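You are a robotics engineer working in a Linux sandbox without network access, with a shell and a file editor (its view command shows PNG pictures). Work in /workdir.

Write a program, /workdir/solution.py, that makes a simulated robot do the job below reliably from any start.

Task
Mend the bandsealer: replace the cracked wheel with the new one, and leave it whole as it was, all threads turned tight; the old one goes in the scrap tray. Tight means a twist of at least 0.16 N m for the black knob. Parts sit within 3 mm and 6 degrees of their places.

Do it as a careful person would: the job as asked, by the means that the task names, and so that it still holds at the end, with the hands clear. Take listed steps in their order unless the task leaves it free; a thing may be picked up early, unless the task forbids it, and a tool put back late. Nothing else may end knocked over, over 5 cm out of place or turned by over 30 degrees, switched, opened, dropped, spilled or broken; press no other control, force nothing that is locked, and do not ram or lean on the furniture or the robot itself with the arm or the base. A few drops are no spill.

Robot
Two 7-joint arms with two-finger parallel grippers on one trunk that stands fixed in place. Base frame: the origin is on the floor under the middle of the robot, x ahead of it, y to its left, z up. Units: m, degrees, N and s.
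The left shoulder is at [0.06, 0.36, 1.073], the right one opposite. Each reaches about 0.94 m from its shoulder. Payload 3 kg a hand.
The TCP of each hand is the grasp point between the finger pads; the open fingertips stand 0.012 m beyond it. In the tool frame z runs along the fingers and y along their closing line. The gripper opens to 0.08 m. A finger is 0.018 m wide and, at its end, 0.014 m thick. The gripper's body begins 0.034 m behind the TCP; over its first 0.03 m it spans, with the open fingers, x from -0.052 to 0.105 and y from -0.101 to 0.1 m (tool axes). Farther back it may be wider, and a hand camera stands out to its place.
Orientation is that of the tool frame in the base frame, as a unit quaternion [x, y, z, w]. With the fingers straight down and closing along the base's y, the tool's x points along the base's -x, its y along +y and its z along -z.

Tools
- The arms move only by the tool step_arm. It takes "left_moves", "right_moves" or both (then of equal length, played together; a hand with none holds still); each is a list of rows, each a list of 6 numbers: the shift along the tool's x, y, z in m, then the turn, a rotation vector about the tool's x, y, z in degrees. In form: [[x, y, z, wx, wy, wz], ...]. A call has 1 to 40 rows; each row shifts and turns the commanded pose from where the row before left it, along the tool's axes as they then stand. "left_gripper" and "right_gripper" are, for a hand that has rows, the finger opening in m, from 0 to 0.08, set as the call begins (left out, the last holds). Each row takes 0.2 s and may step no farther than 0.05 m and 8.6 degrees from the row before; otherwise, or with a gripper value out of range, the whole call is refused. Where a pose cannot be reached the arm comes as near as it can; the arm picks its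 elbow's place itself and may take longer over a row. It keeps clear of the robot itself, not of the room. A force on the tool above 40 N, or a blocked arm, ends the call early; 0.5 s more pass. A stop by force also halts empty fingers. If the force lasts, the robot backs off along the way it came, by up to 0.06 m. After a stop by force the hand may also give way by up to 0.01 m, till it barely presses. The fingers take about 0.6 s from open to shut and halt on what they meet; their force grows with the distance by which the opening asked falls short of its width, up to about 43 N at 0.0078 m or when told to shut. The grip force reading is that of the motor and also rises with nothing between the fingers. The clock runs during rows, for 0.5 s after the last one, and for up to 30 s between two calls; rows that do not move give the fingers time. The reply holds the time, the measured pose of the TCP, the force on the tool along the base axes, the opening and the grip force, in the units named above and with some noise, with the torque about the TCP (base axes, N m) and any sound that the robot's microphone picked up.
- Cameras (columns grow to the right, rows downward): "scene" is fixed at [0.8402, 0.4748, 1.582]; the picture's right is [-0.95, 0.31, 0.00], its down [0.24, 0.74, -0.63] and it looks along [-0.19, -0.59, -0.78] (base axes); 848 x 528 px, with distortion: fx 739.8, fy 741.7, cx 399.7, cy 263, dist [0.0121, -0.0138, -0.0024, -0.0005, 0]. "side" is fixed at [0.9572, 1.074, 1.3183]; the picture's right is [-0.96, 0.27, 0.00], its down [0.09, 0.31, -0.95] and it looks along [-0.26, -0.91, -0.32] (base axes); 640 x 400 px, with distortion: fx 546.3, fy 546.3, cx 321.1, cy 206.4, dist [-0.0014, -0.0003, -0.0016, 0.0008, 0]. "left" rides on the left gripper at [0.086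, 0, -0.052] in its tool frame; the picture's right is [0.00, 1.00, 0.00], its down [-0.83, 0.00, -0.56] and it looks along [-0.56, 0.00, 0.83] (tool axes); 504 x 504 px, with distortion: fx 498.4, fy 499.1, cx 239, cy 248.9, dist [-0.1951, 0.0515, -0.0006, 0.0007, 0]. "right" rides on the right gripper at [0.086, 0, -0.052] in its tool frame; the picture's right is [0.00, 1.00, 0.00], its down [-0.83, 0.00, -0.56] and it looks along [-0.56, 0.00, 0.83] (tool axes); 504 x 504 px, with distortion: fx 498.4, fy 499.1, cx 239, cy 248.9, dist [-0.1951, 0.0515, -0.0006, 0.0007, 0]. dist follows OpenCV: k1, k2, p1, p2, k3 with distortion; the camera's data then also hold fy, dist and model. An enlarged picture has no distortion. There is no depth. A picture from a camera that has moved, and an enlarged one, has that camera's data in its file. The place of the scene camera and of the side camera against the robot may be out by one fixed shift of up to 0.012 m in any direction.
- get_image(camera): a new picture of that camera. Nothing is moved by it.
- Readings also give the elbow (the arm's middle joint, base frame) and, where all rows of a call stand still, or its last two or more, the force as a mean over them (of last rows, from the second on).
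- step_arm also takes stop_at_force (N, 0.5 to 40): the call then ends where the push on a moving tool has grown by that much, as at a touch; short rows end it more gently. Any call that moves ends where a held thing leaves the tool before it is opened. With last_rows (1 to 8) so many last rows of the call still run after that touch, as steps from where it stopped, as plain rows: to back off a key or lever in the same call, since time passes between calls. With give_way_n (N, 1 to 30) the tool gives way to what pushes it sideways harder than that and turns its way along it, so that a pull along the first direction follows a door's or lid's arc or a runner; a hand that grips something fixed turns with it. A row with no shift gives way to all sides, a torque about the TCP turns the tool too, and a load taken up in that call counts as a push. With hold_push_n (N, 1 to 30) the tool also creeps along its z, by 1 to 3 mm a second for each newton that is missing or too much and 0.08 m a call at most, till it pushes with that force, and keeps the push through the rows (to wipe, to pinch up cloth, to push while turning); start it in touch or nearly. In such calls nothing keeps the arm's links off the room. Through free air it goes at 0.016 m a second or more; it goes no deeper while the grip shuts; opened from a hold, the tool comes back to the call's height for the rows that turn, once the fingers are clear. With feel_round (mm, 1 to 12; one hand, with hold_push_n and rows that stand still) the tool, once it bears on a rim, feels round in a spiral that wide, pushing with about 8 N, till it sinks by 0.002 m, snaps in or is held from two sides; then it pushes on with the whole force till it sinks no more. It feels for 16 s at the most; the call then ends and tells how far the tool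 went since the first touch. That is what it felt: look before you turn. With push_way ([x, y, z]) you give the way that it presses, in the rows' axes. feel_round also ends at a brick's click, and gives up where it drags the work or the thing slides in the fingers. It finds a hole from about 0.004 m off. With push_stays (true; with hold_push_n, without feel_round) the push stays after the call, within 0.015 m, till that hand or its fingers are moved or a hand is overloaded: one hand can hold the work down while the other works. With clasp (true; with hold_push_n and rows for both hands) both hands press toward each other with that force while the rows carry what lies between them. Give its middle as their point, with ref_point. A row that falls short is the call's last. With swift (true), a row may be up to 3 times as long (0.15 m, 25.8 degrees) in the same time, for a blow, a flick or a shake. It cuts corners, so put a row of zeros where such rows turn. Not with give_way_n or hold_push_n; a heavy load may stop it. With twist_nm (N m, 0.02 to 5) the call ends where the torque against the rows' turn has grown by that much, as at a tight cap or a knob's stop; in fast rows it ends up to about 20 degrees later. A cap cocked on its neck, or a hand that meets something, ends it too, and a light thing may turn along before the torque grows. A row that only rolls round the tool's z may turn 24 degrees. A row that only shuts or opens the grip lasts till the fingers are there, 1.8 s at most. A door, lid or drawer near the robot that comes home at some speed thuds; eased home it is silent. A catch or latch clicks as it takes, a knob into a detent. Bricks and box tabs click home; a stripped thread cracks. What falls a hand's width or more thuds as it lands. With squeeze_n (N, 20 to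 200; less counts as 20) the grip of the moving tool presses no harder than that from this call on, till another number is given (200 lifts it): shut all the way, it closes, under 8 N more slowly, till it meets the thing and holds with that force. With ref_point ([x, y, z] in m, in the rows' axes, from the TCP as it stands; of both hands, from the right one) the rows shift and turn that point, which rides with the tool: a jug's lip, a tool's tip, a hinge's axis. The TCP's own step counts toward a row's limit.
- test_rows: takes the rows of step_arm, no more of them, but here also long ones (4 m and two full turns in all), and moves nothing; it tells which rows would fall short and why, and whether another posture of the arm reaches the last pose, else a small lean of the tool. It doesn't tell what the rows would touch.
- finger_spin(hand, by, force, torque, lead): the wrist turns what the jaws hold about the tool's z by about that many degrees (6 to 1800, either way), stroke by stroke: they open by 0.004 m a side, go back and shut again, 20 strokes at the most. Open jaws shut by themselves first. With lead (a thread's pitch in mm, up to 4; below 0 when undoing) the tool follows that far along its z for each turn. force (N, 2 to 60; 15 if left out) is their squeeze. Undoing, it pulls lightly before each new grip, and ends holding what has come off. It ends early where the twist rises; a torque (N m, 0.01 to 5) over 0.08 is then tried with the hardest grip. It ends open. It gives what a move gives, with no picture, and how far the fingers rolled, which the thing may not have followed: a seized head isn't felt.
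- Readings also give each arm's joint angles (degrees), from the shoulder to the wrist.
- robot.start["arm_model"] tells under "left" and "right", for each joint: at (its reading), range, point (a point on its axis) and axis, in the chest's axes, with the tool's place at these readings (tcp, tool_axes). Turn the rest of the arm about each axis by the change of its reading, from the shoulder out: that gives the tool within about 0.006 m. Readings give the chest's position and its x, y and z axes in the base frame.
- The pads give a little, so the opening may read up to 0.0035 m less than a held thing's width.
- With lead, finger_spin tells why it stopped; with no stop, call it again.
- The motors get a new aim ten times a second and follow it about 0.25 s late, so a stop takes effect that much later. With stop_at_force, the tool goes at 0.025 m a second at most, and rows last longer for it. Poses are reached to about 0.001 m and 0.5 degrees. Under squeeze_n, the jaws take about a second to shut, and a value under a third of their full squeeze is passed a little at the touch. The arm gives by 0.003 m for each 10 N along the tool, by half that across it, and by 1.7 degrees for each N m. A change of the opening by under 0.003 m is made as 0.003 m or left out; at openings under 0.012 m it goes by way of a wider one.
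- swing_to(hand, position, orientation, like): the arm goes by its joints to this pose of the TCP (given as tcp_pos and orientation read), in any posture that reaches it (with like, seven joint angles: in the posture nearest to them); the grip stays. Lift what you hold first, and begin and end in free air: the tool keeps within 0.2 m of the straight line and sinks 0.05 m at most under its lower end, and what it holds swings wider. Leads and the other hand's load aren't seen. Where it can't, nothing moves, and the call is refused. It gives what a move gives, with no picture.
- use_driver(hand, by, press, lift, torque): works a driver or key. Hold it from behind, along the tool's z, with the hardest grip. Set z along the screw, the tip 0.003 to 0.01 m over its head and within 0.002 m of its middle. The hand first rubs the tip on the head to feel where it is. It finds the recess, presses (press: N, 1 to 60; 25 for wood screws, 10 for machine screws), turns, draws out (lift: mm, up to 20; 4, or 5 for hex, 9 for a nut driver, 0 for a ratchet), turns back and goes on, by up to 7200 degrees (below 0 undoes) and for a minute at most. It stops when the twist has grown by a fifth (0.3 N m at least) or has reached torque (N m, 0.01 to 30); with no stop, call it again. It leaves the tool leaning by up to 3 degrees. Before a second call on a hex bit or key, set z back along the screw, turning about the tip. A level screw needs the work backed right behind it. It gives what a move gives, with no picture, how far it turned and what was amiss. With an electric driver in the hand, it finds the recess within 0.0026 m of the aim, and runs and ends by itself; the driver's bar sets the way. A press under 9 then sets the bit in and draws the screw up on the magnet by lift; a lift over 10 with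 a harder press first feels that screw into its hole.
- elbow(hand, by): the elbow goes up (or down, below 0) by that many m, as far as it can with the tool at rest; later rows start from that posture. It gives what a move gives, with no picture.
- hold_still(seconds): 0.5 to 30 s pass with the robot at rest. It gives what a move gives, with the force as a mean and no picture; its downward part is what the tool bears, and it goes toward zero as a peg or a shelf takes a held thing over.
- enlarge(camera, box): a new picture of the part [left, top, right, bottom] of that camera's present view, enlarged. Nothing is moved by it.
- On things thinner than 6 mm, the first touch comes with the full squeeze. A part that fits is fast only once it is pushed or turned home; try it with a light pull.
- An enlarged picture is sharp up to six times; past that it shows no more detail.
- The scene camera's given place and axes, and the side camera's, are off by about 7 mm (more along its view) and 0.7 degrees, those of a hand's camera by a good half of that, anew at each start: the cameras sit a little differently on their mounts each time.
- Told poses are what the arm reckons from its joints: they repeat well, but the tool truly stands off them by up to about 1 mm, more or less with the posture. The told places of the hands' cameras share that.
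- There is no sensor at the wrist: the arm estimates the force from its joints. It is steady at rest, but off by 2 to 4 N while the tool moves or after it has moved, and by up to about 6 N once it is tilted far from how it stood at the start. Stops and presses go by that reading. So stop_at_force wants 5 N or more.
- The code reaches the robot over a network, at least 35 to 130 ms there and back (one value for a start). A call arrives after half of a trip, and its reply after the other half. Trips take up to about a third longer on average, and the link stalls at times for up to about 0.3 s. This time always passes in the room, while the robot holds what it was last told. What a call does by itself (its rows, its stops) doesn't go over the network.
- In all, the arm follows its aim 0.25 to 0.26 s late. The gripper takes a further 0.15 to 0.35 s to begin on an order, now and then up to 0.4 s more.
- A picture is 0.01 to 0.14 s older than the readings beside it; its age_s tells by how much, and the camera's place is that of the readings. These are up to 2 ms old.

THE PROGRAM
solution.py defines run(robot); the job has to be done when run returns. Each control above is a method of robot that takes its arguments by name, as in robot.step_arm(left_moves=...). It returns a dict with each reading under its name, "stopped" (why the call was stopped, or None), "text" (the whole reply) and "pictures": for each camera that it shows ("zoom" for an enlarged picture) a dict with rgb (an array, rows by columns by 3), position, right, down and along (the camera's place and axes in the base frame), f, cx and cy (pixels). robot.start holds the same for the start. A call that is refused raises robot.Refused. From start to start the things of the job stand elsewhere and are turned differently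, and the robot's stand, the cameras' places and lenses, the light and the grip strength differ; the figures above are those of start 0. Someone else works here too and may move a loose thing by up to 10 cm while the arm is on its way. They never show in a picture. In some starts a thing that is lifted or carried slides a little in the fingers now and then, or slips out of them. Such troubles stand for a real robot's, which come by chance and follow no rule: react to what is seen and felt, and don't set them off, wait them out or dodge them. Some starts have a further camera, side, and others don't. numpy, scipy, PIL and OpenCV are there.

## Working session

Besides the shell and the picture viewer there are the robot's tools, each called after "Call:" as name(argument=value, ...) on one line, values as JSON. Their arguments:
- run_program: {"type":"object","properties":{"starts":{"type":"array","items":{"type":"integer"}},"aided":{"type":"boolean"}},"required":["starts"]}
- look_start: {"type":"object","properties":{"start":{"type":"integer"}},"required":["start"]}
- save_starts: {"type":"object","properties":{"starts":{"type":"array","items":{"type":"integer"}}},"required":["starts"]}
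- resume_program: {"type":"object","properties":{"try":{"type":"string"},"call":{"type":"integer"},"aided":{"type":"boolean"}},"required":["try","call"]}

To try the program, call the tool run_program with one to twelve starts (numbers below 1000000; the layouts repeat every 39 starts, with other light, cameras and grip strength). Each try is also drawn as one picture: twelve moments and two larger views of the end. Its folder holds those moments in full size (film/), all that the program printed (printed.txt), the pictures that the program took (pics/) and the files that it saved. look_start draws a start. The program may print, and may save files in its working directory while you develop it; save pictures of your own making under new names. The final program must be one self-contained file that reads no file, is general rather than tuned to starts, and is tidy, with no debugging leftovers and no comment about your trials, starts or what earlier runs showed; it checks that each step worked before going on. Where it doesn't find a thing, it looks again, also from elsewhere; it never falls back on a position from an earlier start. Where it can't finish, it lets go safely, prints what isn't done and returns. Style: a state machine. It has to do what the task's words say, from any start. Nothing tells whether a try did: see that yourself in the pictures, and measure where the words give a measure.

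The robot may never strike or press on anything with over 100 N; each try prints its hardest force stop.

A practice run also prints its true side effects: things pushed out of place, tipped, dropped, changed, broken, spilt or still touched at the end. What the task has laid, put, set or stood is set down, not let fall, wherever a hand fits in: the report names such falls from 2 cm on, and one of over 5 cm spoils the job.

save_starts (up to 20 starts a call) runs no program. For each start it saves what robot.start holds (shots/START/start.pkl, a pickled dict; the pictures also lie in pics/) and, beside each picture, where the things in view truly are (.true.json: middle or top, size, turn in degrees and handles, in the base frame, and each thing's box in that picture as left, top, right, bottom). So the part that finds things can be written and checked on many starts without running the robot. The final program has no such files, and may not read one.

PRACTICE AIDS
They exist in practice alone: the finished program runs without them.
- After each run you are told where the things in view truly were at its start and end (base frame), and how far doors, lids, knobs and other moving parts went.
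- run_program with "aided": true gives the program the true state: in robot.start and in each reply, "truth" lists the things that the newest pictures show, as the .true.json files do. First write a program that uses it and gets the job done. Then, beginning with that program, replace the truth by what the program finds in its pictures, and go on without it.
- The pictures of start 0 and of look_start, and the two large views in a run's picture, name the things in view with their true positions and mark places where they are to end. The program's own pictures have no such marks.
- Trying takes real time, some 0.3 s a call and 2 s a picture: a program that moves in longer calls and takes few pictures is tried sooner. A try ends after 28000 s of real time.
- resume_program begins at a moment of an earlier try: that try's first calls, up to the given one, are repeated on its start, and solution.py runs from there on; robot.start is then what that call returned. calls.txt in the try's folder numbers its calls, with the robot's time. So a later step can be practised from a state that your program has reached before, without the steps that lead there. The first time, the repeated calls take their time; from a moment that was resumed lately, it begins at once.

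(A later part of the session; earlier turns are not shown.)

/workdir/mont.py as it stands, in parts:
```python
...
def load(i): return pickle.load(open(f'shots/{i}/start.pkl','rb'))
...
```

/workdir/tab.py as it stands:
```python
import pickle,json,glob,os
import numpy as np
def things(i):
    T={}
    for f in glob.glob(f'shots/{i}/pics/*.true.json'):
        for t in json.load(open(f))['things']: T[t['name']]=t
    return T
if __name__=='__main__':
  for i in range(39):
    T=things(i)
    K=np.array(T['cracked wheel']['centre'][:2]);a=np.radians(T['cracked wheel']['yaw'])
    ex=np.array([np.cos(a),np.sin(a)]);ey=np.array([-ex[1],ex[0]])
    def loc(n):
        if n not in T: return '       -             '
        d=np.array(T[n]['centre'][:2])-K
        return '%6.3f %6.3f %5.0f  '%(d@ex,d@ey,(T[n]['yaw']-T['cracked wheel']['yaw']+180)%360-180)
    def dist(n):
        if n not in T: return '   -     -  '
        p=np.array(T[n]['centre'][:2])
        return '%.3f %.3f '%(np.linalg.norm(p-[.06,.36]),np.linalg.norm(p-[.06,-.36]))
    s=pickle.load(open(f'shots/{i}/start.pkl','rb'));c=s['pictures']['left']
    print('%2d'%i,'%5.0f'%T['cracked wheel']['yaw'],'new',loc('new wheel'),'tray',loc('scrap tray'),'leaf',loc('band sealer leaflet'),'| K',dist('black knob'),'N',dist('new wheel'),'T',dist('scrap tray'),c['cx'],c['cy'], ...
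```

```bash
cd /workdir; mkdir -p src; cat > src/a_head.py <<'E'
"""Mend the band sealer: swap its cracked pressure wheel for the new one.

The job is a state machine (class Job). Parts are found by colour and then measured by fitting
their outlines in the hand cameras' pictures. Each grasp is chosen for reach and clearance.
Lengths are in m, angles in degrees. A part's pose is a 4x4 matrix at the middle of its top face.
"""
from functools import cached_property

import cv2
import numpy as np
from scipy.ndimage import gaussian_filter1d, map_coordinates
from scipy.optimize import least_squares
from scipy.spatial.transform import Rotation

UP = np.array([0.0, 0.0, 1.0])
HANDS = ("left", "right")

# The parts.
WHEEL_R, WHEEL_H, HUB_R, HUB_H, HOLE_HALF = 0.026, 0.024, 0.016, 0.001, 0.0063
KNOB_R, KNOB_H, BORE_R = 0.015, 0.020, 0.0042
TRAY_SIZE, TRAY_H, TRAY_FLOOR = (0.11, 0.13), 0.03, 0.004

# The sealer's frame: on the shaft, level with the seated wheel's top; y points to the drive wheel.
DECK_Z, BENCH_Z, STUD_TOP = -0.030, -0.096, 0.013
DRIVE_WHEEL = np.array([0.0, 0.0537, -0.001])
HEATERS = np.array([[x, y, -0.008] for x in (-0.09, -0.11) for y in (0.013, 0.041)])

# The hand camera in the tool frame: columns are the picture's right, down and along, and its place.
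CAMERA_MOUNT = np.array([[0, -0.8264, -0.563, 0.086], [1, 0, 0, 0], [0, -0.563, 0.8264, -0.052], [0, 0, 0, 1]])


# ------------------------------------------------------------------------------------------ poses

def pose(position, rotation=np.eye(3)):
    matrix = np.eye(4)
    matrix[:3, :3], matrix[:3, 3] = rotation, position
    return matrix


def turn(axis, angle):
    return Rotation.from_euler(axis, angle, degrees=True).as_matrix()


def nudge(matrix, x):
    """The pose shifted by x[:3] and turned by the rotation vector x[3:], along its own axes."""
    return matrix @ pose(x[:3], Rotation.from_rotvec(x[3:], degrees=True).as_matrix())


def raised(matrix, height):
    return pose(height * UP) @ matrix


def apply(matrix, points):
    return np.asarray(points) @ matrix[:3, :3].T + matrix[:3, 3]


def inverse(matrix):
    return np.linalg.inv(matrix)


def yaw_of(matrix):
    """Heading of a pose, read from its y axis, which stays level when a tool leans."""
    return np.degrees(np.arctan2(-matrix[0, 1], matrix[1, 1]))


def tilt_of(matrix):
    return np.degrees(np.arccos(np.clip(matrix[2, 2], -1, 1)))


def wrap(angle, period=360.0):
    return (angle + period / 2) % period - period / 2


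def tool_pose(position, yaw, lean=0.0):
    """Fingers down, the camera facing along yaw; a positive lean tips the fingers that way too."""
    return pose(position, turn("z", yaw) @ turn("y", 180 - lean))


def apart(a, b):
    """Distance and angle between two poses."""
    angle = Rotation.from_matrix(a[:3, :3].T @ b[:3, :3]).magnitude()
    return np.linalg.norm(a[:3, 3] - b[:3, 3]), np.degrees(angle)
E
cat > src/b_view.py <<'E'


# --------------------------------------------------------------------------------------- pictures

class View:
    """A picture with its camera. For a hand camera, tool and opening tell where the fingers are."""

    def __init__(self, picture, camera=None, tool=None, opening=None):
        axes = np.stack([picture["right"], picture["down"], picture["along"]], 1)
        self.camera = pose(picture["position"], axes) if camera is None else camera
        self.tool, self.opening = tool, opening
        self.rgb = np.asarray(picture["rgb"], np.float32)
        self.size = np.array(self.rgb.shape[1::-1])
        self.focal = np.array([picture["f"], picture.get("fy", picture["f"])])
        self.middle = np.array([picture["cx"], picture["cy"]])
        self.dist = np.array(picture.get("dist", np.zeros(5)), float)

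    def pixels(self, local):
        """Pixels of points given in the camera's own frame."""
        depth = np.maximum(local[..., 2], 1e-3)
        x, y = np.clip(local[..., 0] / depth, -2, 2), np.clip(local[..., 1] / depth, -2, 2)
        k1, k2, p1, p2, k3 = self.dist
        r2 = x * x + y * y
        gain = 1 + r2 * (k1 + r2 * (k2 + r2 * k3))
        bent = [x * gain + 2 * p1 * x * y + p2 * (r2 + 2 * x * x), y * gain + p1 * (r2 + 2 * y * y) + 2 * p2 * x * y]
        return np.stack(bent, -1) * self.focal + self.middle

    def project(self, points):
        return self.pixels(apply(inverse(self.camera), points))

    def read(self, image, points):
        """Values of an image at a 2-D array of points; 0 outside the picture."""
        uv = self.project(points).astype(np.float32)
        return cv2.remap(image.astype(np.float32), uv[..., 0], uv[..., 1], cv2.INTER_LINEAR)

    @cached_property
    def balanced(self):
        """The picture scaled so that its pale surfaces are a neutral 1."""
        sample = self.rgb[::4, ::4].reshape(-1, 3)
        high = sample.max(1)
        pale = sample[(high - sample.min(1) < 0.3 * high) & (high < 250)]
        if len(pale) < 100:
            return self.rgb / max(high.mean(), 1.0)
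        return self.rgb / np.median(pale[pale.max(1) >= np.percentile(pale.max(1), 40)], 0)

    @cached_property
    def light(self):
        return self.balanced.mean(2)

    @cached_property
    def colourless(self):
        """Falls with the red, brown or yellow in a pixel, whatever its brightness."""
        red, blue = self.balanced[..., 0], self.balanced[..., 2]
        return (blue - red) / (blue + red + 0.1)

    @cached_property
    def clear(self):
        """Mask of the pixels that the hand's own fingers do not cover."""
        mask = np.ones(self.rgb.shape[:2], np.uint8)
        if self.tool is not None:
            for side in (-1, 1):
                corners = [[x, side * (self.opening / 2 + y), z] for x in (-0.011, 0.011)
                           for y, z in ((-0.001, 0.013), (0.016, 0.013), (-0.001, -0.03), (0.03, -0.02))]
                hull = cv2.convexHull(self.project(apply(self.tool, corners)).astype(np.int32))
                cv2.fillConvexPoly(mask, hull, 0)
        return mask > 0

    @cached_property
    def colours(self):
        hue, sat, value = cv2.split(cv2.cvtColor(cv2.GaussianBlur(self.balanced, (0, 0), 0.7), cv2.COLOR_RGB2HSV))
        hue = wrap(hue)
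        masks = {"red": (hue > -15) & (hue < 14) & (sat > 0.4) & (value > 0.3),
                 "brown": (hue > 14) & (hue < 33) & (sat > 0.28) & (value > 0.2) & (value < 1.0),
                 "yellow": (hue > 36) & (hue < 62) & (sat > 0.38) & (value > 0.3),
                 "pale": (sat < 0.25) & (value > 0.7),
                 "dark": (sat < 0.3) & (value < 0.62) | (value < 0.2)}
        return {name: mask & self.clear for name, mask in masks.items()}


class Plan:
    """A square grid of places around a point, onto which pictures are laid as if seen from above."""

    def __init__(self, middle, half, cell=0.002):
        self.cell = cell
        steps = np.arange(-half, half + cell / 2, cell)
        self.xy = np.stack(np.meshgrid(middle[0] + steps, middle[1] + steps), -1)

    def at(self, z):
        return np.dstack([self.xy, np.full(self.xy.shape[:2], z)])

    def offsets(self, reach):
        steps = np.arange(-round(reach / self.cell), round(reach / self.cell) + 1) * self.cell
        return np.meshgrid(steps, steps)

    def ring_mean(self, image, inner, outer):
        radius = np.hypot(*self.offsets(outer))
        kernel = ((radius >= inner) & (radius <= outer)).astype(np.float32)
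        return cv2.filter2D(image, -1, kernel / kernel.sum(), borderType=cv2.BORDER_CONSTANT)

    def peaks(self, score, z, least, count=4):
        """The best separate places of a score map, as (score, point)."""
        score, found = score.copy(), []
        while len(found) < count and score.max() >= least:
            index = np.unravel_index(score.argmax(), score.shape)
            found.append((float(score[index]), np.append(self.xy[index], z)))
            score[np.linalg.norm(self.xy - self.xy[index], axis=2) < 0.025] = -np.inf
        return found


def spot_sealer(view, plan, z):
    """Candidates (score, pose) for the sealer: a brown wheel with the drive wheel and heaters by it."""
    colours, found = view.colours, []
    yaws = np.arange(-180, 180, 2.0)
    ring = circle(0.016, 0, 8) + DRIVE_WHEEL
    brown = plan.ring_mean(view.read(colours["brown"], plan.at(z - 0.006)), 0.017, 0.025)
    for share, point in plan.peaks(brown, z, 0.3):
        frames = [pose(point, turn("z", yaw)) for yaw in yaws]
        yellow = view.read(colours["yellow"], np.array([apply(f, HEATERS) for f in frames])).mean(1)
        pale = view.read(colours["pale"], np.array([apply(f, ring) for f in frames])).mean(1)
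        score = share * gaussian_filter1d(yellow * (0.5 + 0.5 * pale), 2, mode="wrap")
        found.append((score.max(), frames[score.argmax()]))
    return [item for item in found if item[0] > 0.12]


def spot_wheel(view, plan, z, colour):
    """Candidates (score, point) for a wheel whose top lies at z: coloured tyre, pale hub, dark hole."""
    top = plan.at(z)
    pale = view.read(view.colours["pale"], top)
    tyre = plan.ring_mean(view.read(view.colours[colour], top), 0.018, 0.024)
    hub, hole = plan.ring_mean(pale, 0.009, 0.014), 1 - plan.ring_mean(pale, 0, 0.004)
    return plan.peaks(tyre * (0.3 + 0.7 * hub) * (0.6 + 0.4 * hole), z, 0.25)


def spot_knob(view, plan, z):
    """Candidates (score, point) for the knob with its top at z: a lone dark post."""
    dark = view.colours["dark"]
    post = np.minimum(view.read(dark, plan.at(z - 0.002)), view.read(dark, plan.at(z - KNOB_H + 0.002)))
    return plan.peaks(plan.ring_mean(post, 0, 0.013) - plan.ring_mean(post, 0.018, 0.024), z, 0.45)


def spot_tray(view, plan, bench):
    """The best (score, pose) for the tray; what the hand or its load hides counts neither way."""
    known = view.clear & ~view.colours["brown"]
    votes = np.where(view.colours["yellow"], 1.0, -1.0) * known
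    solid = np.minimum(view.read(votes, plan.at(bench + 0.003)), view.read(votes, plan.at(bench + TRAY_H - 0.002)))
    x, y = plan.offsets(0.09)
    best = (0.0, None)
    for yaw in np.arange(0, 180, 3.0):
        c, s = np.cos(np.radians(yaw)), np.sin(np.radians(yaw))
        kernel = ((abs(c * x + s * y) < TRAY_SIZE[0] / 2) & (abs(c * y - s * x) < TRAY_SIZE[1] / 2)).astype(np.float32)
        score = cv2.filter2D(solid, -1, kernel / kernel.sum(), borderType=cv2.BORDER_CONSTANT)
        for value, point in plan.peaks(score, bench, best[0], 1):
            best = (value, pose(point, turn("z", yaw)))
    return best
E
cat > src/c_fit.py <<'E'


# ----------------------------------------------------------------------------------- outline fits
# An outline is a list of edges (points, towards, image): the image rises across the edge in the
# direction "towards". All are given in the frame of the thing that they belong to.

def circle(radius, z, count=48):
    angles = np.linspace(0, 2 * np.pi, count, endpoint=False)
    return np.stack([radius * np.cos(angles), radius * np.sin(angles), np.full(count, float(z))], 1)


def line(a, b, towards, image, count=10):
    return np.linspace(a, b, count), np.tile(np.asarray(towards, float), (count, 1)), image


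def rim(radius, z, image, eye=None, near=True, sign=1, count=48):
    """A circular edge; with eye, only the arc that faces the camera (near) or faces away."""
    points, outward = circle(radius, z, count), circle(1.0, 0, count)
    if eye is None:
        return points, sign * outward, image
    facing = ((eye - points) * outward).sum(1) * (1 if near else -1)
    order = np.roll(np.arange(count), -facing.argmin())
    order = order[facing[order] > 0]
    return points[order], sign * outward[order], image


def wheel_outline(view, eye):
    edges = []
    for radius, top, foot, sign in ((HUB_R, -0.0002, -HUB_H, -1), (WHEEL_R, -0.0025, 0.0025 - WHEEL_H, 1)):
        edges += [rim(radius, foot, view.colourless, eye, True, sign), rim(radius, top, view.colourless, eye, False, sign)]
    for quarter in range(4):
        out, along = turn("z", 90 * quarter)[:, :2].T
        edges.append(line(HOLE_HALF * (out - 0.75 * along), HOLE_HALF * (out + 0.75 * along), out, view.light))
    return edges


def knob_outline(view, eye):
    def lobed(z, inset, near, sign):
        points, towards, image = rim(1.0 * KNOB_R, z, shade, eye, near, sign, 96)
        angle = np.arctan2(points[:, 1], points[:, 0])
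        points[:, :2] *= (1 - (inset + LOBE * (1 - np.cos(8 * angle))) / KNOB_R)[:, None]
        return points, towards, image

    shade = np.log(view.light + 0.05)
    return [rim(BORE_R, 0, shade, count=24), lobed(-KNOB_CHAMFER, 0, False, 1), lobed(KNOB_CHAMFER - KNOB_H, 0, True, 1),
            lobed(-KNOB_CHAMFER, 0, True, -1)]


LOBE, KNOB_CHAMFER = 0.0006, 0.001


def drive_wheel_outline(view, eye):
    points, towards, image = rim(0.0257, 0, view.light, eye - DRIVE_WHEEL, sign=-1)
    return [rim(0.0257, 0, view.light, sign=-1, count=72)]


def finger_outline(view, eye):
    """The edges of the dark finger pads, in the tool frame."""
    half, top, tip, thick, edges = 0.0086, -0.0063, 0.0095, 0.00955, []
    for side in (-1, 1):
        inner, outer = side * view.opening / 2, side * (view.opening / 2 + thick)
        near, far = inner + side * 0.0025, outer - side * 0.002
        edges += [line([half, outer, top + 0.002], [half, outer, tip - 0.003], [0, side, 0], view.light),
                  line([half, near, top], [half, far, top], [-1, 0, 0], view.light),
                  line([half - 0.0005, near, tip], [half - 0.0005, far, tip], [1, 0, 1], view.light),
                  line([-0.003, inner, top], [-0.007, inner, top], [0, -side, 0], view.light, 6)]
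    return edges


def find_edges(view, frame, outline, reach, hidden):
    """Search across each edge of an outline; gives model points, pixels found and edge normals."""
    local = inverse(view.camera) @ frame
    steps = np.arange(-reach, reach + 0.01, 0.25)
    found, tried = [], 0
    for points, towards, image in outline(view, inverse(local)[:3, 3]):
        if len(points) < 3:
            continue
        uv = view.pixels(apply(local, points))
        tangent = np.gradient(uv, axis=0)
        normal = tangent[:, ::-1] * [1, -1] / (np.linalg.norm(tangent, axis=1, keepdims=True) + 1e-9)
        normal *= np.sign(((view.pixels(apply(local, points + 1e-4 * towards)) - uv) * normal).sum(1))[:, None]
        across = uv[:, None] + steps[:, None] * normal[:, None]
        profile = map_coordinates(image, [across[..., 1], across[..., 0]], order=1, mode="nearest")
        slope = gaussian_filter1d(profile, 3 + reach / 4, axis=1, order=1, mode="nearest") / 0.25
        peak = (slope * (1 - 0.5 * (steps / reach) ** 2)).argmax(1)
        inner, row = np.clip(peak, 1, len(steps) - 2), np.arange(len(uv))
        before, at, after = slope[row, inner - 1], slope[row, inner], slope[row, inner + 1]
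        offset = steps[inner] + 0.25 * np.clip(0.5 * (before - after) / np.minimum(before - 2 * at + after, -1e-9), -2, 2)
        seen = (uv > 3).all(1) & (uv < view.size - 4).all(1)
        if hidden:
            seen[seen] = view.clear[uv[seen, 1].astype(int), uv[seen, 0].astype(int)]
        good = seen & (peak == inner) & (at > 0.008)
        tried += seen.sum()
        found.append((points[good], (uv + offset[:, None] * normal)[good], normal[good]))
    return (*(np.concatenate(column) for column in zip(*found)), tried)


def fit_outline(view, guess, outline, slack, reaches=(12, 7, 4, 2.5, 2.5), hidden=True):
    """Refine a pose by its outline. slack: how far each of the six coordinates is free to stray.

    Gives the pose and the share of the visible outline that was found where the pose puts it.
    """
    x, slack, to_camera = np.zeros(6), np.asarray(slack, float), inverse(view.camera)
    for reach in reaches:
        points, pixels, normals, tried = find_edges(view, nudge(guess, x * slack), outline, reach, hidden)
        if len(points) < 20:
            return guess, 0.0

        def misses(x):
            return ((view.pixels(apply(to_camera @ nudge(guess, x * slack), points)) - pixels) * normals).sum(1)

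        def residuals(x):
            return np.append(np.arcsinh(misses(x) / (0.15 * reach)), x)

        x = least_squares(residuals, x, loss="soft_l1", f_scale=1.0, max_nfev=15).x
    return nudge(guess, x * slack), float((abs(misses(x)) < 1.0).sum() / tried)
E
cat src/a_head.py src/b_view.py src/c_fit.py > per.py
cat > t1.py <<'E'
from per import *
from tab import things
import pickle,time
np.set_printoptions(suppress=True,linewidth=170,precision=1)
for i in range(40):
    T=things(i);s=pickle.load(open(f'shots/{i}/start.pkl','rb'))
    t0=time.time()
    v=View(s['pictures']['scene']);plan=Plan([.65,0],.65,.003)
    S=spot_sealer(v,plan,.836);W=spot_wheel(v,plan,.764,'red')
    K=np.array(T['cracked wheel']['centre']);N=np.array(T['new wheel']['centre'])
    sc,tr=spot_tray(v,Plan(K,.4,.003),.74)
    print(i,[('%.2f'%a,np.round((f[:2,3]-K[:2])*1000).astype(int).tolist(),round(wrap(yaw_of(f)-T['cracked wheel']['yaw']))) for a,f in S],
      [('%.2f'%a,np.round((p[:2]-N[:2])*1000).astype(int).tolist()) for a,p in W],'T%.2f'%sc,((tr[:2,3]-T['scrap tray']['centre'][:2])*1000,round(wrap(yaw_of(tr)-T['scrap tray']['yaw'],180))) if 'scrap tray' in T else '','%.1f'%(time.time()-t0))
E
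python3 t1.py | sed "s/array//;s/'//g"
```

```text
0 [(0.67, [0, -14], -1)] [(0.98, [1, -13]), (0.35, [364, -457]), (0.27, [346, -424])] T0.99 (([ -1., -20.]), -3) 1.1
1 [(0.73, [0, -9], -149), (0.21, [18, 21], -153), (0.21, [33, 0], -153), (0.27, [-9, 24], -143)] [(0.99, [-1, -7]), (0.32, [59, -673]), (0.27, [41, -640]), (0.26, [68, -634])] T0.45 (([ -5., -21.]), 2) 0.8
2 [(0.69, [18, 1], 0), (0.13, [48, 10], -10), (0.13, [48, -17], -126), (0.23, [33, 31], -20)] [(0.91, [15, -2])] T0.91 (([19.,  0.]), 1) 0.8
3 [(0.68, [-39, -5], 0), (0.28, [-15, 4], -10), (0.22, [-6, -20], -100), (0.20, [-21, 31], -20)] [(0.89, [-33, -8]), (0.25, [-12, 7])] T0.63 (([-45., -12.]), 2) 0.9
4 [(0.69, [-5, 13], 1)] [(0.86, [-9, 15]), (0.33, [372, -363]), (0.27, [339, -351])] T0.74 (([-4., 11.]), -2) 0.8
5 [(0.63, [-12, -16], -5), (0.15, [6, 2], -7), (0.23, [-24, 8], -19)] [(0.98, [-8, -26]), (0.52, [70, -596]), (0.27, [46, -566]), (0.26, [79, -557])] T0.63 (([-27., -48.]), 4) 0.6
6 [(0.30, [6, -13], -1), (0.46, [30, -4], 3)] [(0.91, [21, -11]), (0.53, [417, -227]), (0.29, [375, -239]), (0.28, [372, -209])] T1.00 (([ 17., -14.]), -1) 0.7
7 [(0.68, [3, -10], 1), (0.15, [15, 26], -5), (0.21, [-15, 23], -15)] [(0.98, [7, -8]), (0.64, [169, -512]), (0.28, [139, -497]), (0.26, [172, -473])] T0.83 (([  3., -10.]), 0) 0.6
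8 [(0.69, [12, 5], -155), (0.47, [3, -19], -157), (0.14, [36, 14], -159), (0.38, [-6, 23], -161)] [(0.98, [13, -12]), (0.45, [-56, -681]), (0.29, [-44, -639]), (0.29, [-77, -645])] T0.81 (([  8., -15.]), -1) 0.6
9 [(0.67, [-12, -2], -1)] [(0.98, [-9, -3]), (0.31, [72, -417])] T0.96 (([-16.,  -7.]), -1) 0.6
10 [(0.71, [14, 46], -139), (0.52, [5, 22], -139), (0.30, [-4, 64], -131), (0.16, [32, 64], -145)] [(0.83, [0, 21]), (0.27, [-9, -681])] T0.76 (([ 2., 34.]), 1) 0.6
11 [(0.69, [7, -27], -143), (0.15, [22, 3], -157), (0.13, [40, -15], -163), (0.23, [-8, 6], -141)] [(0.94, [12, -25]), (0.29, [-6, -679]), (0.25, [-24, -646])] T0.97 (([  5., -36.]), 3) 0.7
12 [(0.70, [6, -1], 1)] [(0.33, [4, -3]), (0.27, [220, -288])] T0.97 (([ 7., -1.]), 1) 0.6
13 [(0.70, [3, 6], -139), (0.20, [-3, 42], -21)] [(0.97, [9, 9]), (0.55, [192, -552]), (0.27, [165, -525]), (0.26, [195, -513])] T0.50 (([3., 3.]), -1) 0.6
14 [(0.68, [2, 16], 1)] [(0.98, [2, 18])] T0.98 (([ 6., 16.]), 0) 0.6
15 [(0.69, [12, 4], 1), (0.19, [6, 40], -21)] [(0.92, [12, 5]), (0.27, [-3, -562])] T0.83 (([15.,  4.]), 0) 0.6
16 [(0.69, [15, 7], -151), (0.43, [6, -17], -153), (0.17, [33, 25], -155), (0.25, [6, 31], -143)] [(0.95, [13, -7]), (0.42, [19, -742]), (0.29, [28, -697]), (0.29, [-2, -706])] T0.47 (([  7., -18.]), 2) 0.6
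17 [(0.70, [3, -12], -145), (0.17, [0, 24], -21)] [(0.96, [7, -12]), (0.39, [112, -384]), (0.28, [94, -354])] T0.92 (([  5., -17.]), 1) 0.9
18 [(0.70, [24, 31], -155), (0.25, [42, 55], -153), (0.25, [18, 64], -153), (0.18, [57, 34], -147)] [(0.86, [16, 26])] T0.13 (([1., 6.]), -6) 0.8
19 [(0.66, [11, -5], 0)] [(0.97, [12, -7])] T0.98 (([13., -7.]), 1) 0.9
20 [(0.66, [-4, 11], 0)] [(0.90, [-4, 16]), (0.31, [422, -86]), (0.27, [386, -101]), (0.26, [5, -23])] T0.99  0.7
21 [(0.69, [7, -11], 0)] [(0.91, [9, -13]), (0.25, [-24, 11])] T0.98 (([  5., -13.]), 2) 0.5
22 [(0.63, [6, 8], -1), (0.19, [-27, -13], -147)] [(0.93, [14, 11]), (0.37, [245, -364]), (0.27, [215, -346])] T0.99 (([-1.,  3.]), 0) 0.6
23 [(0.28, [19, -2], 9), (0.44, [46, 1], 3)] [(0.87, [45, 5]), (0.29, [351, -331]), (0.29, [21, -4]), (0.29, [363, -304])] T1.00 (([33., -6.]), 0) 0.7
24 [(0.67, [-5, 3], 1), (0.15, [-8, 42], -21)] [(0.98, [-4, 2]), (0.46, [80, -424]), (0.27, [68, -382])] T0.97 (([-6., -2.]), -2) 0.6
25 [(0.74, [0, -1], -141), (0.30, [24, 26], -151), (0.28, [36, 2], -165), (0.26, [0, 35], -141)] [(0.98, [2, 1]), (0.34, [80, -434]), (0.27, [62, -398]), (0.26, [53, -611])] T0.82 (([ 3., -1.]), 0) 0.6
26 [(0.69, [-9, 2], 1)] [(0.91, [-8, 0])] T0.97 (([-9.,  3.]), -1) 0.5
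27 [(0.65, [3, -7], -146), (0.60, [-12, -28], -150), (0.14, [27, -16], -156), (0.35, [-9, 17], -136)] [(0.93, [-5, -20])] T0.90 (([-11., -23.]), 2) 0.8
28 [(0.68, [6, -6], -141), (0.13, [24, 12], -149), (0.18, [0, 21], -19), (0.18, [39, -9], -153)] [(0.99, [3, -12]), (0.32, [-60, -591]), (0.28, [-78, -552]), (0.26, [-51, -552])] T0.58 (([  0., -22.]), -1) 0.8
29 [(0.56, [0, -1], -4), (0.14, [18, 17], -18), (0.17, [18, -22], -104), (0.33, [-24, -10], -84)] [(0.94, [-11, -4])] T0.63 (([-16.,  -9.]), 0) 0.6
30 [(0.73, [0, 2], -153), (0.18, [-6, 38], -19), (0.13, [33, 8], -163)] [(0.97, [1, 0]), (0.32, [-83, -621]), (0.28, [-101, -585]), (0.25, [-77, -594])] T0.98 (([-1., -1.]), -1) 0.7
31 [(0.68, [-1, -20], 1), (0.13, [11, 16], -13), (0.18, [-19, 13], -17)] [(0.74, [4, -23]), (0.58, [265, -440]), (0.27, [241, -410])] T0.80 (([  2., -34.]), 0) 0.6
32 [(0.40, [-7, 13], 3), (0.37, [17, 22], 3)] [(0.91, [8, 16]), (0.28, [515, -26]), (0.27, [479, -8]), (0.26, [-16, 7])] T0.99  0.6
33 [(0.69, [-22, -32], -145), (0.16, [-22, 7], -19)] [(0.92, [-22, -28]), (0.36, [215, -727]), (0.27, [197, -691]), (0.25, [53, -556])] T0.83 (([-28., -45.]), 1) 0.6
34 [(0.65, [-7, -25], 0), (0.13, [14, -1], -154)] [(0.99, [-6, -20]), (0.33, [408, -419]), (0.25, [378, -413])] T0.49 (([ -2., -38.]), 2) 0.6
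35 [(0.68, [10, -20], 0)] [(0.88, [14, -19]), (0.25, [-22, 2])] T0.99 (([ 10., -22.]), 1) 0.5
36 [(0.68, [0, 0], 1), (0.18, [-15, 36], -21)] [(0.97, [1, 3]), (0.45, [121, -378]), (0.25, [100, -351])] T0.95 (([0., 2.]), -1) 0.6
37 [(0.68, [13, -8], 0), (0.19, [37, 19], -20)] [(0.98, [14, -8])] T0.78 (([ 12., -11.]), 0) 0.6
38 [(0.75, [9, 7], -144), (0.68, [-12, -8], -166), (0.34, [0, 31], -154), (0.23, [30, -8], -152)] [(0.91, [-4, 1])] T0.10 (([-14.,  -5.]), 1) 0.5
39 [(0.65, [-6, -5], -1), (0.17, [-9, 34], -21), (0.12, [15, 25], -5)] [(0.98, [-8, -4]), (0.49, [400, -463]), (0.26, [376, -433])] T0.99 (([ -7., -11.]), 0) 0.6
```

```bash
cd /workdir; cat > dev.py <<'E'
from per import *
import per,pickle
np.set_printoptions(suppress=True,linewidth=170,precision=2)
def toolof(st,h='left'): return pose(st[h+'_tcp_pos'],Rotation.from_quat(st[h+'_orientation']).as_matrix())
def mk(sh,mount=CAMERA_MOUNT,h='left'):
    t=toolof(sh['state'],h); return View(sh['pic'],t@mount,t,sh['state'][h+'_opening'])
def calib(sh,h='left'):
    v=mk(sh,CAMERA_MOUNT,h)
    # fingers are fitted as a body that moves about the camera
    def outline(view,eye): return [(apply(inverse(CAMERA_MOUNT),p),t@CAMERA_MOUNT[:3,:3],im) for p,t,im in finger_outline(view,eye)]
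    f,q=fit_outline(v,v.camera,outline,[.0025]*3+[.25]*3,reaches=(35,20,10,5,2.5,2.5),hidden=False)
    return CAMERA_MOUNT@inverse(inverse(v.camera)@f),q
def six(m): return np.r_[m[:3,3]*1000,Rotation.from_matrix(m[:3,:3]).as_rotvec(degrees=True)]
def draw(v,frame,outline,im=None,s=2):
    if im is None: im=cv2.resize(v.rgb.astype(np.uint8),None,fx=s,fy=s,interpolation=cv2.INTER_CUBIC)
    loc=inverse(v.camera)@frame
    for p,t,_ in outline(v,inverse(loc)[:3,3]):
        for u in v.pixels(apply(loc,p)): cv2.circle(im,tuple(np.round((u+.5)*s-.5).astype(int)),1,(0,255,0),-1)
    return im
def load(run): return pickle.load(open(f'runs/{run}/shots.pkl','rb'))
E
cat > t2.py <<'E'
from dev import *
for run in ('007_start26','005_start1'):
  for sh in load(run):
    if 'box' in sh or sh['tag'] in('env',): continue
    m,q=calib(sh);d=inverse(CAMERA_MOUNT)@m
    print(sh['tag'],sh['state']['left_opening'],six(d),'tcp err',(m@inverse(CAMERA_MOUNT))[:3,3]*1000,round(q,2))
E
python3 t2.py
```

```text
finger 0.0802 [4.42 0.4  2.1  0.11 0.19 0.14] tcp err [-1.42  4.63  1.67] 0.74
finger 0.06 [ 1.    1.12 -4.98  1.39  0.19 -0.47] tcp err [ 3.16  1.63 -2.68] 0.94
finger 0.03 [ 1.11  1.14 -5.16  1.44  0.12 -0.47] tcp err [ 3.3   1.64 -2.76] 0.98
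cal 0.0798 [ 4.58  0.26  2.23 -0.03  0.06  0.07] tcp err [-1.5   4.61  1.65] 0.74
cal 0.0798 [ 0.28 -2.   -6.87  0.13 -0.12 -0.31] tcp err [ 5.64  0.31 -4.37] 0.85
cal 0.0798 [4.31 0.35 1.89 0.07 0.12 0.03] tcp err [-1.3   4.47  1.46] 0.72
cal 0.0798 [ 0.41 -1.39 -5.8   0.22  0.05 -0.45] tcp err [ 4.61  0.82 -3.68] 0.85
cal 0.0798 [ 0.15 -1.44 -6.3   0.28  0.05 -0.48] tcp err [ 4.99  0.58 -3.97] 0.74
cal 0.0798 [ 0.66 -1.63 -5.27  0.    0.03 -0.44] tcp err [ 4.32  1.03 -3.44] 0.69
cal 0.0798 [-0.37 -2.35 -6.58 -0.14  0.17 -0.47] tcp err [ 5.52  0.25 -4.33] 0.86
cal 0.0798 [ 0.21 -1.41 -6.31  0.31  0.06 -0.4 ] tcp err [ 5.    0.59 -3.96] 0.85
cal 0.0798 [-0.17 -1.75 -6.24  0.11  0.2  -0.48] tcp err [ 5.06  0.49 -4.01] 0.81
cal 0.0798 [ 4.48  0.27  2.17 -0.    0.07  0.06] tcp err [-1.45  4.54  1.63] 0.68
cal 0.0798 [ 4.64  0.2   2.29 -0.1   0.    0.03] tcp err [-1.55  4.62  1.63] 0.88
cal 0.0798 [ 0.45 -1.63 -5.61  0.06  0.03 -0.44] tcp err [ 4.57  0.81 -3.62] 0.66
 0.0294 [ -2.2    1.68 -11.75   1.09  -0.02   0.02] tcp err [ 6.23 -2.25 -9.03] 0.83
 0.0454 [ -2.31   2.16 -11.64   1.32   0.04  -0.  ] tcp err [ 5.99 -2.25 -8.87] 0.83
 0.0664 [ -2.34   2.77 -11.74   1.67   0.06  -0.01] tcp err [ 5.87 -2.23 -8.77] 0.83
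 0.0664 [ -2.36   2.19 -11.55   1.33   0.07  -0.02] tcp err [ 5.91 -2.24 -8.8 ] 0.83
 0.0519 [ 1.34  2.53 -0.55 -0.08 -0.   -0.05] tcp err [-1.86  1.37 -2.  ] 0.54
 0.0519 [ -2.17   2.56 -11.64   1.54  -0.01   0.03] tcp err [ 5.86 -2.21 -8.77] 0.83
 0.0519 [ -2.19   2.58 -11.61   1.54  -0.01   0.02] tcp err [ 5.83 -2.23 -8.75] 0.83
 0.062 [ -2.24   2.23 -11.6    1.35   0.01   0.01] tcp err [ 5.94 -2.24 -8.83] 0.83
 0.062 [ -2.04   2.65 -11.77   1.61  -0.07   0.06] tcp err [ 5.93 -2.19 -8.83] 0.83
 0.062 [ -2.15   1.91 -11.52   1.17  -0.03   0.02] tcp err [ 5.99 -2.21 -8.85] 0.82
 0.062 [ -2.35   1.98 -11.54   1.21   0.06   0.  ] tcp err [ 5.98 -2.25 -8.85] 0.82
```

```bash
cd /workdir; cat > t3.py <<'E'
from dev import *
m=nudge(CAMERA_MOUNT,np.array([.00106,-.0006,-.00448,.41,.07,-.43]))
ims=[]
for sh in load('007_start26'):
    if sh['tag']!='finger' or sh['state']['left_opening']>0.07: continue
    v=mk(sh,m)
    out=[]
    for k,e in enumerate(finger_outline(v,None)):
        try: p,px,n,tr=find_edges(v,v.tool,lambda v,eye:[e],4 if 'box' not in sh else 10,False)
        except Exception as ex: continue
        r=((px-v.project(apply(v.tool,p)))*n).sum(1)*498/v.focal[0]
        out.append('%d:%.2f(%d)'%(k,np.median(r),len(r)) if len(r) else '')
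    print('box' in sh,v.opening,*out)
    if 'box' not in sh: ims.append(draw(v,v.tool,finger_outline)[700:])
cv2.imwrite('v/a.jpg',np.vstack(ims)[:,:,::-1])
E
python3 t3.py
```

```text
False 0.06 0:1.20(10) 1:-0.92(10) 2:0.17(10)  4:-0.36(10) 5:-1.09(10) 6:-0.22(10) 
True 0.06 0:0.99(10) 1:-0.69(10) 2:0.06(10) 3:2.62(1)    
True 0.06     4:0.02(10) 5:-0.89(10) 6:-0.39(10) 7:3.05(1)
False 0.03 0:0.88(10) 1:-1.02(10) 2:0.02(10) 3:3.66(1) 4:-0.72(10) 5:-1.11(10) 6:-0.36(10) 
True 0.03 0:0.55(10) 1:-0.71(10) 2:0.03(10) 3:2.58(3)    
True 0.03     4:-0.27(10) 5:-0.83(10) 6:-0.46(10) 7:2.87(2)
```

View /workdir/v/a.jpg

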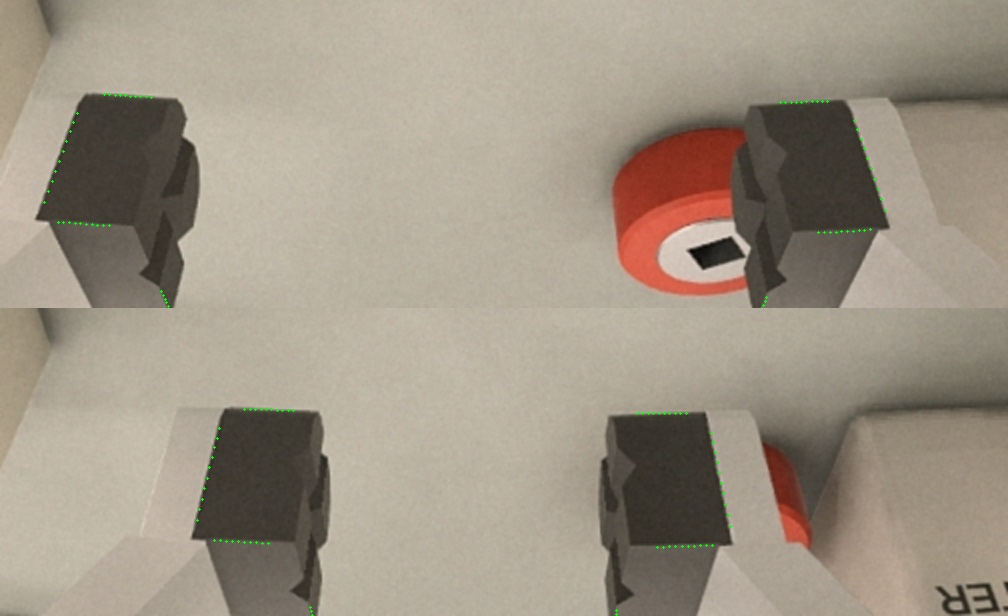

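```bash
cd /workdir; python3 - <<'E'
s=open('src/c_fit.py').read()
a=s.index('def finger_outline');b=s.index('def find_edges')
s=s[:a]+'''def finger_outline(view, eye):
    """The edges of the dark finger pads, in the frame of the camera on its nominal mount."""
    half, top, tip, thick, edges = 0.0086, -0.00613, 0.00948, 0.0096, []
    for side in (-1, 1):
        near, far, outer = (side * (view.opening / 2 + y) for y in (0.0025, thick - 0.002, thick))
        edges += [line([half, outer, top + 0.002], [half, outer, tip - 0.003], [0, side, 0], view.light),
                  line([half, near, top], [half, far, top], [-1, 0, 0], view.light),
                  line([half - 0.0005, near, tip], [half - 0.0005, far, tip], [1, 0, 1], view.light)]
    return [(apply(inverse(CAMERA_MOUNT), points), towards @ CAMERA_MOUNT[:3, :3], image)
            for points, towards, image in edges]


'''+s[b:]
s+='''

def measure_mount(view):
    """The hand camera's true place on the tool, from where it sees the fingers; None if unclear."""
    points, towards, _ = zip(*finger_outline(view, None))
    points, towards = np.concatenate(points), np.concatenate(towards)
    across, deep = np.arange(-0.010, 0.0101, 0.001), np.arange(-0.02, 0.0201, 0.001)
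    shifts = np.stack(np.meshgrid(across, across, deep), -1).reshape(-1, 1, 3)
    shade = cv2.GaussianBlur(np.log(view.light + 0.05), (0, 0), 1.5)

    def shade_at(step):
        uv = view.pixels(points + shifts + step * towards).astype(np.float32)
        return cv2.remap(shade, uv[..., 0], uv[..., 1], cv2.INTER_LINEAR, borderMode=cv2.BORDER_REPLICATE)

    contrast = np.clip(shade_at(0.001) - shade_at(-0.001), -0.5, 0.5).sum(1)
    guess = view.camera @ pose(shifts[contrast.argmax(), 0])
    seen, share = fit_outline(view, guess, finger_outline, [0.003] * 3 + [0.01, 0.01, 0.3], (8, 4, 2.5, 2.5), False)
    return CAMERA_MOUNT @ inverse(seen) @ view.camera if share > 0.8 else None
'''
open('src/c_fit.py','w').write(s)
s=open('src/b_view.py').read()
s=s.replace("    ring = circle(0.016, 0, 8) + DRIVE_WHEEL\n","    metal = np.vstack([circle(0.014, 0, 4) + DRIVE_WHEEL, PULLEYS, BARE_DECK])\n")
s=s.replace("apply(f, ring)","apply(f, metal)").replace("yellow * (0.5 + 0.5 * pale)","yellow * pale ** 2")
open('src/b_view.py','w').write(s)
s=open('src/a_head.py').read()
s=s.replace("HEATERS = np.array([[x, y, -0.008] for x in (-0.09, -0.11) for y in (0.013, 0.041)])\n","""HEATERS = np.array([[x, y, -0.010] for x in (-0.09, -0.11) for y in (0.013, 0.041)])
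PULLEYS = np.array([[x, y, -0.007] for x in (-0.065, -0.135) for y in (0.0125, 0.0405)])
BARE_DECK = np.array([[x, y, DECK_Z] for x in (-0.08, -0.12) for y in (-0.025, 0.085)])
""")
open('src/a_head.py','w').write(s)
s=open('dev.py').read()
a=s.index('def calib');b=s.index('def six')
s=s[:a]+"def calib(sh,h='left'): return measure_mount(mk(sh,CAMERA_MOUNT,h))\n"+s[b:]
open('dev.py','w').write(s)
E
cat src/a_head.py src/b_view.py src/c_fit.py > per.py
cat > t2.py <<'E'
from dev import *
for run in ('007_start26','005_start1'):
  for sh in load(run):
    if 'box' in sh or sh['tag'] in('env','cal'): continue
    m=calib(sh)
    print(sh['tag'],sh['state']['left_opening'],None if m is None else six(inverse(CAMERA_MOUNT)@m))
D=[]
for i in range(40):
    s=pickle.load(open(f'shots/{i}/start.pkl','rb'))
    for h in HANDS:
        m=calib(dict(pic=s['pictures'][h],state=s),h)
        if m is not None: D.append(six(inverse(CAMERA_MOUNT)@m))
D=np.array(D);print(len(D),D.mean(0),D.std(0),abs(D).max(0))
E
python3 t2.py; python3 t1.py | sed "s/array//;s/'//g" | cut -d']' -f1,2 | cut -c1-36 | paste - - - -
```

```text
finger 0.0802 [ 0.91 -1.58 -5.14  0.    0.   -0.41]
finger 0.06 [ 1.39 -1.2  -4.2   0.    0.   -0.39]
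finger 0.03 [ 1.35 -1.31 -4.44  0.    0.   -0.4 ]
 0.0294 [ -2.24  -0.32 -11.23   0.     0.     0.02]
 0.0454 [ -2.23  -0.23 -10.99   0.    -0.     0.02]
 0.0664 [ -2.18  -0.18 -10.84   0.    -0.     0.04]
 0.0664 [ -2.2   -0.18 -10.84   0.     0.     0.02]
 0.0519 [ -2.21  -0.17 -10.83   0.     0.     0.02]
 0.0519 [ -2.19  -0.18 -10.84   0.    -0.     0.04]
 0.0519 [ -2.22  -0.17 -10.81   0.    -0.     0.02]
 0.062 [ -2.22  -0.18 -10.86   0.    -0.     0.02]
 0.062 [ -2.2   -0.2  -10.91   0.    -0.     0.03]
 0.062 [ -2.21  -0.2  -10.88   0.    -0.     0.02]
 0.062 [ -2.2   -0.2  -10.88   0.     0.     0.04]
51 [ 0.46 -0.03 -3.98  0.    0.   -0.02] [2.3  2.32 3.74 0.   0.   0.3 ] [ 8.33  5.18 11.33  0.    0.    0.69]
0 [(0.63, [0, -14], -1)	1 [(0.66, [0, -9], 1), (0.13, [33, 0	2 [(0.66, [18, 1], -2), (0.14, [33, 	3 [(0.60, [-39, -5], 0), (0.16, [-15
4 [(0.68, [-5, 13], 1)	5 [(0.65, [-12, -16], -5), (0.15, [-	6 [(0.13, [6, -13], -3), (0.45, [30,	7 [(0.67, [3, -10], 1)
8 [(0.52, [12, 5], -9), (0.31, [3, -	9 [(0.65, [-12, -2], -1)	10 [(0.30, [14, 46], -143), (0.48, [	11 [(0.66, [7, -27], 1), (0.14, [-8,
12 [(0.70, [6, -1], 1)	13 [(0.62, [3, 6], -1), (0.13, [-3, 	14 [(0.62, [2, 16], 1)	15 [(0.67, [12, 4], 1), (0.13, [6, 4
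16 [(0.43, [15, 7], -7), (0.30, [6, 	17 [(0.65, [3, -12], -1)	18 [(0.59, [24, 31], -1), (0.14, [18	19 [(0.66, [11, -5], 0)
20 [(0.64, [-4, 11], 2)	21 [(0.66, [7, -11], 0)	22 [(0.59, [6, 8], -1)	23 [(0.44, [46, 1], 1)
24 [(0.66, [-5, 3], -1)	25 [(0.66, [0, -1], -1), (0.14, [24,	26 [(0.67, [-9, 2], 1)	27 [(0.34, [3, -7], -144), (0.22, [-
28 [(0.61, [6, -6], -3)	29 [(0.44, [0, -1], -6), (0.22, [-24	30 [(0.68, [0, 2], -1)	31 [(0.62, [-1, -20], 1)
32 [(0.16, [-7, 13], 1), (0.36, [17,	33 [(0.58, [-22, -32], 1)	34 [(0.64, [-7, -25], -2)	35 [(0.66, [10, -20], 2)
36 [(0.65, [0, 0], 1), (0.12, [-15, 	37 [(0.65, [13, -8], 0)	38 [(0.39, [9, 7], -180), (0.61, [-1	39 [(0.62, [-6, -5], -1)
```

```bash
cd /workdir; sed -i 's/0.00948, 0.0096, \[\]/0.00948, 0.0094, []/' src/c_fit.py; cat src/a_head.py src/b_view.py src/c_fit.py > per.py
cat > t4.py <<'E'
from dev import *
S4=load('004_start1');S5=load('005_start1')
m=calib([s for s in S5 if 'box' not in s][-2]);print(six(inverse(CAMERA_MOUNT)@m))
FREE=[.003]*3+[5,5,10];FLAT=[.003]*3+[.2,.2,10]
def report(v,f,outline):
    out=[];eye=inverse(inverse(v.camera)@f)[:3,3]
    for e in outline(v,eye):
        p,px,n,tr=find_edges(v,f,lambda v,eye:[e],3,True)
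        r=((px-v.project(apply(f,p)))*n).sum(1)
        out.append('%.2f/%.2f(%d/%d)'%(np.median(r),r.std(),len(r),tr) if len(r) else '-')
    return ' '.join(out)
ims=[]
def go(sh,name,outline,H,slack):
    v=mk(sh,m);t=[t for t in sh['truth'] if t['name']==name][0]
    g=pose(np.array(t['centre'])+UP*H/2,turn('z',t['yaw']))
    f,q=fit_outline(v,g,outline,slack)
    print(name[:5],six(inverse(g)@f),round(q,2),'tool',(inverse(v.tool)@f)[:3,3]*1000,report(v,f,outline))
    im=draw(v,f,outline);u=np.clip(v.project(f[:3,3])*2,240,768).astype(int)
    ims.append(im[u[1]-240:u[1]+240,u[0]-240:u[0]+240])
for i in (0,1,7,8): go(S4[i],'black knob',knob_outline,KNOB_H,FREE)
go(S5[1],'black knob',knob_outline,KNOB_H,FREE)
for i in (2,4,6,8): go(S5[i],'cracked wheel',wheel_outline,WHEEL_H,FREE)
go(S5[-2],'new wheel',wheel_outline,WHEEL_H,FREE)
ims=ims[2:]
cv2.imwrite('v/a.jpg',np.vstack([np.hstack(ims[:4]),np.hstack(ims[4:])])[:,:,::-1])
E
python3 t4.py
```

```text
[ -2.19  -0.03 -10.42   0.    -0.     0.03]
black [-0.69 -2.68  3.17 -2.4   0.18  3.64] 0.41 tool [ 2.79 -0.29 -7.48] -0.11/0.37(24/24) 0.89/1.61(49/52) 0.19/1.57(42/43) 0.49/1.88(29/43)
black [-0.81 -3.55  3.67 -3.4  -0.57 -0.62] 0.47 tool [ 3.73  0.04 -8.48] -0.08/0.55(24/24) 0.14/1.25(23/29) 0.44/1.57(39/39) 0.80/1.87(21/23)
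black [-0.93 -1.21  1.22 -1.87 -0.1  -8.79] 0.5 tool [ 1.33  0.26 -6.84] 0.03/0.27(24/24) 1.22/1.38(29/32) -0.64/1.52(27/39) 0.29/1.87(20/25)
black [-0.43  1.95 -0.27  0.02  1.75  6.57] 0.45 tool [-1.84  0.33 -4.99] 0.13/0.37(24/24) 1.89/1.33(18/30) -0.08/1.74(31/40) 0.44/1.69(21/26)
black [  0.34   1.04  -0.14  -0.34   0.31 -20.15] 0.79 tool [ 0.57 -4.93 63.26] -0.19/0.22(24/24) -0.20/0.37(53/53) -0.18/0.34(43/43) -0.50/1.46(40/43)
crack [-0.98  0.84  0.61  0.32 -0.06  0.08] 0.88 tool [-0.25  0.48 34.29] 0.14/0.33(21/21) -0.03/0.49(25/27) 0.03/0.27(20/20) -0.05/0.84(28/28) -0.04/0.11(10/10) -0.07/1.00(6/10) 0.04/0.16(10/10) 0.16/0.20(10/10)
crack [-0.78  0.88  0.74  0.17  0.17 -0.21] 0.87 tool [-0.87  0.52 -3.24] 0.35/0.43(21/21) -0.04/0.43(23/27) 0.11/0.37(20/20) -0.35/0.98(19/19) -0.02/0.08(10/10) -0.22/1.27(7/10) 0.01/0.07(10/10) 0.17/0.18(10/10)
crack [-1.32  0.75  1.02  0.26 -0.56 -0.16] 0.97 tool [-1.1   0.12 -3.32] 0.14/0.41(21/21) -0.03/0.36(26/26) 0.00/0.31(20/20) 0.35/0.86(9/9) -0.03/0.08(10/10) -0.21/0.08(10/10) 0.15/0.09(10/10) 0.02/0.07(10/10)
crack [-0.74  1.43  0.21 -0.21  0.38  0.19] 0.71 tool [-1.96 -0.65 91.99] -0.10/0.22(21/21) -0.03/0.17(27/27) 0.05/0.26(6/19) 0.25/0.00(1/29) -0.27/0.16(10/10) -0.13/0.02(10/10) -0.02/0.13(10/10) -0.37/0.07(10/10)
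new w [ 1.28  0.97  0.27 -0.02  0.16  0.27] 1.0 tool [-0.41  1.68 66.43] 0.07/0.33(21/21) 0.29/0.21(27/27) 0.13/0.22(20/20) 0.17/0.12(28/28) -0.13/0.07(10/10) -0.14/0.10(10/10) -0.19/0.04(10/10) 0.00/0.09(10/10)
```

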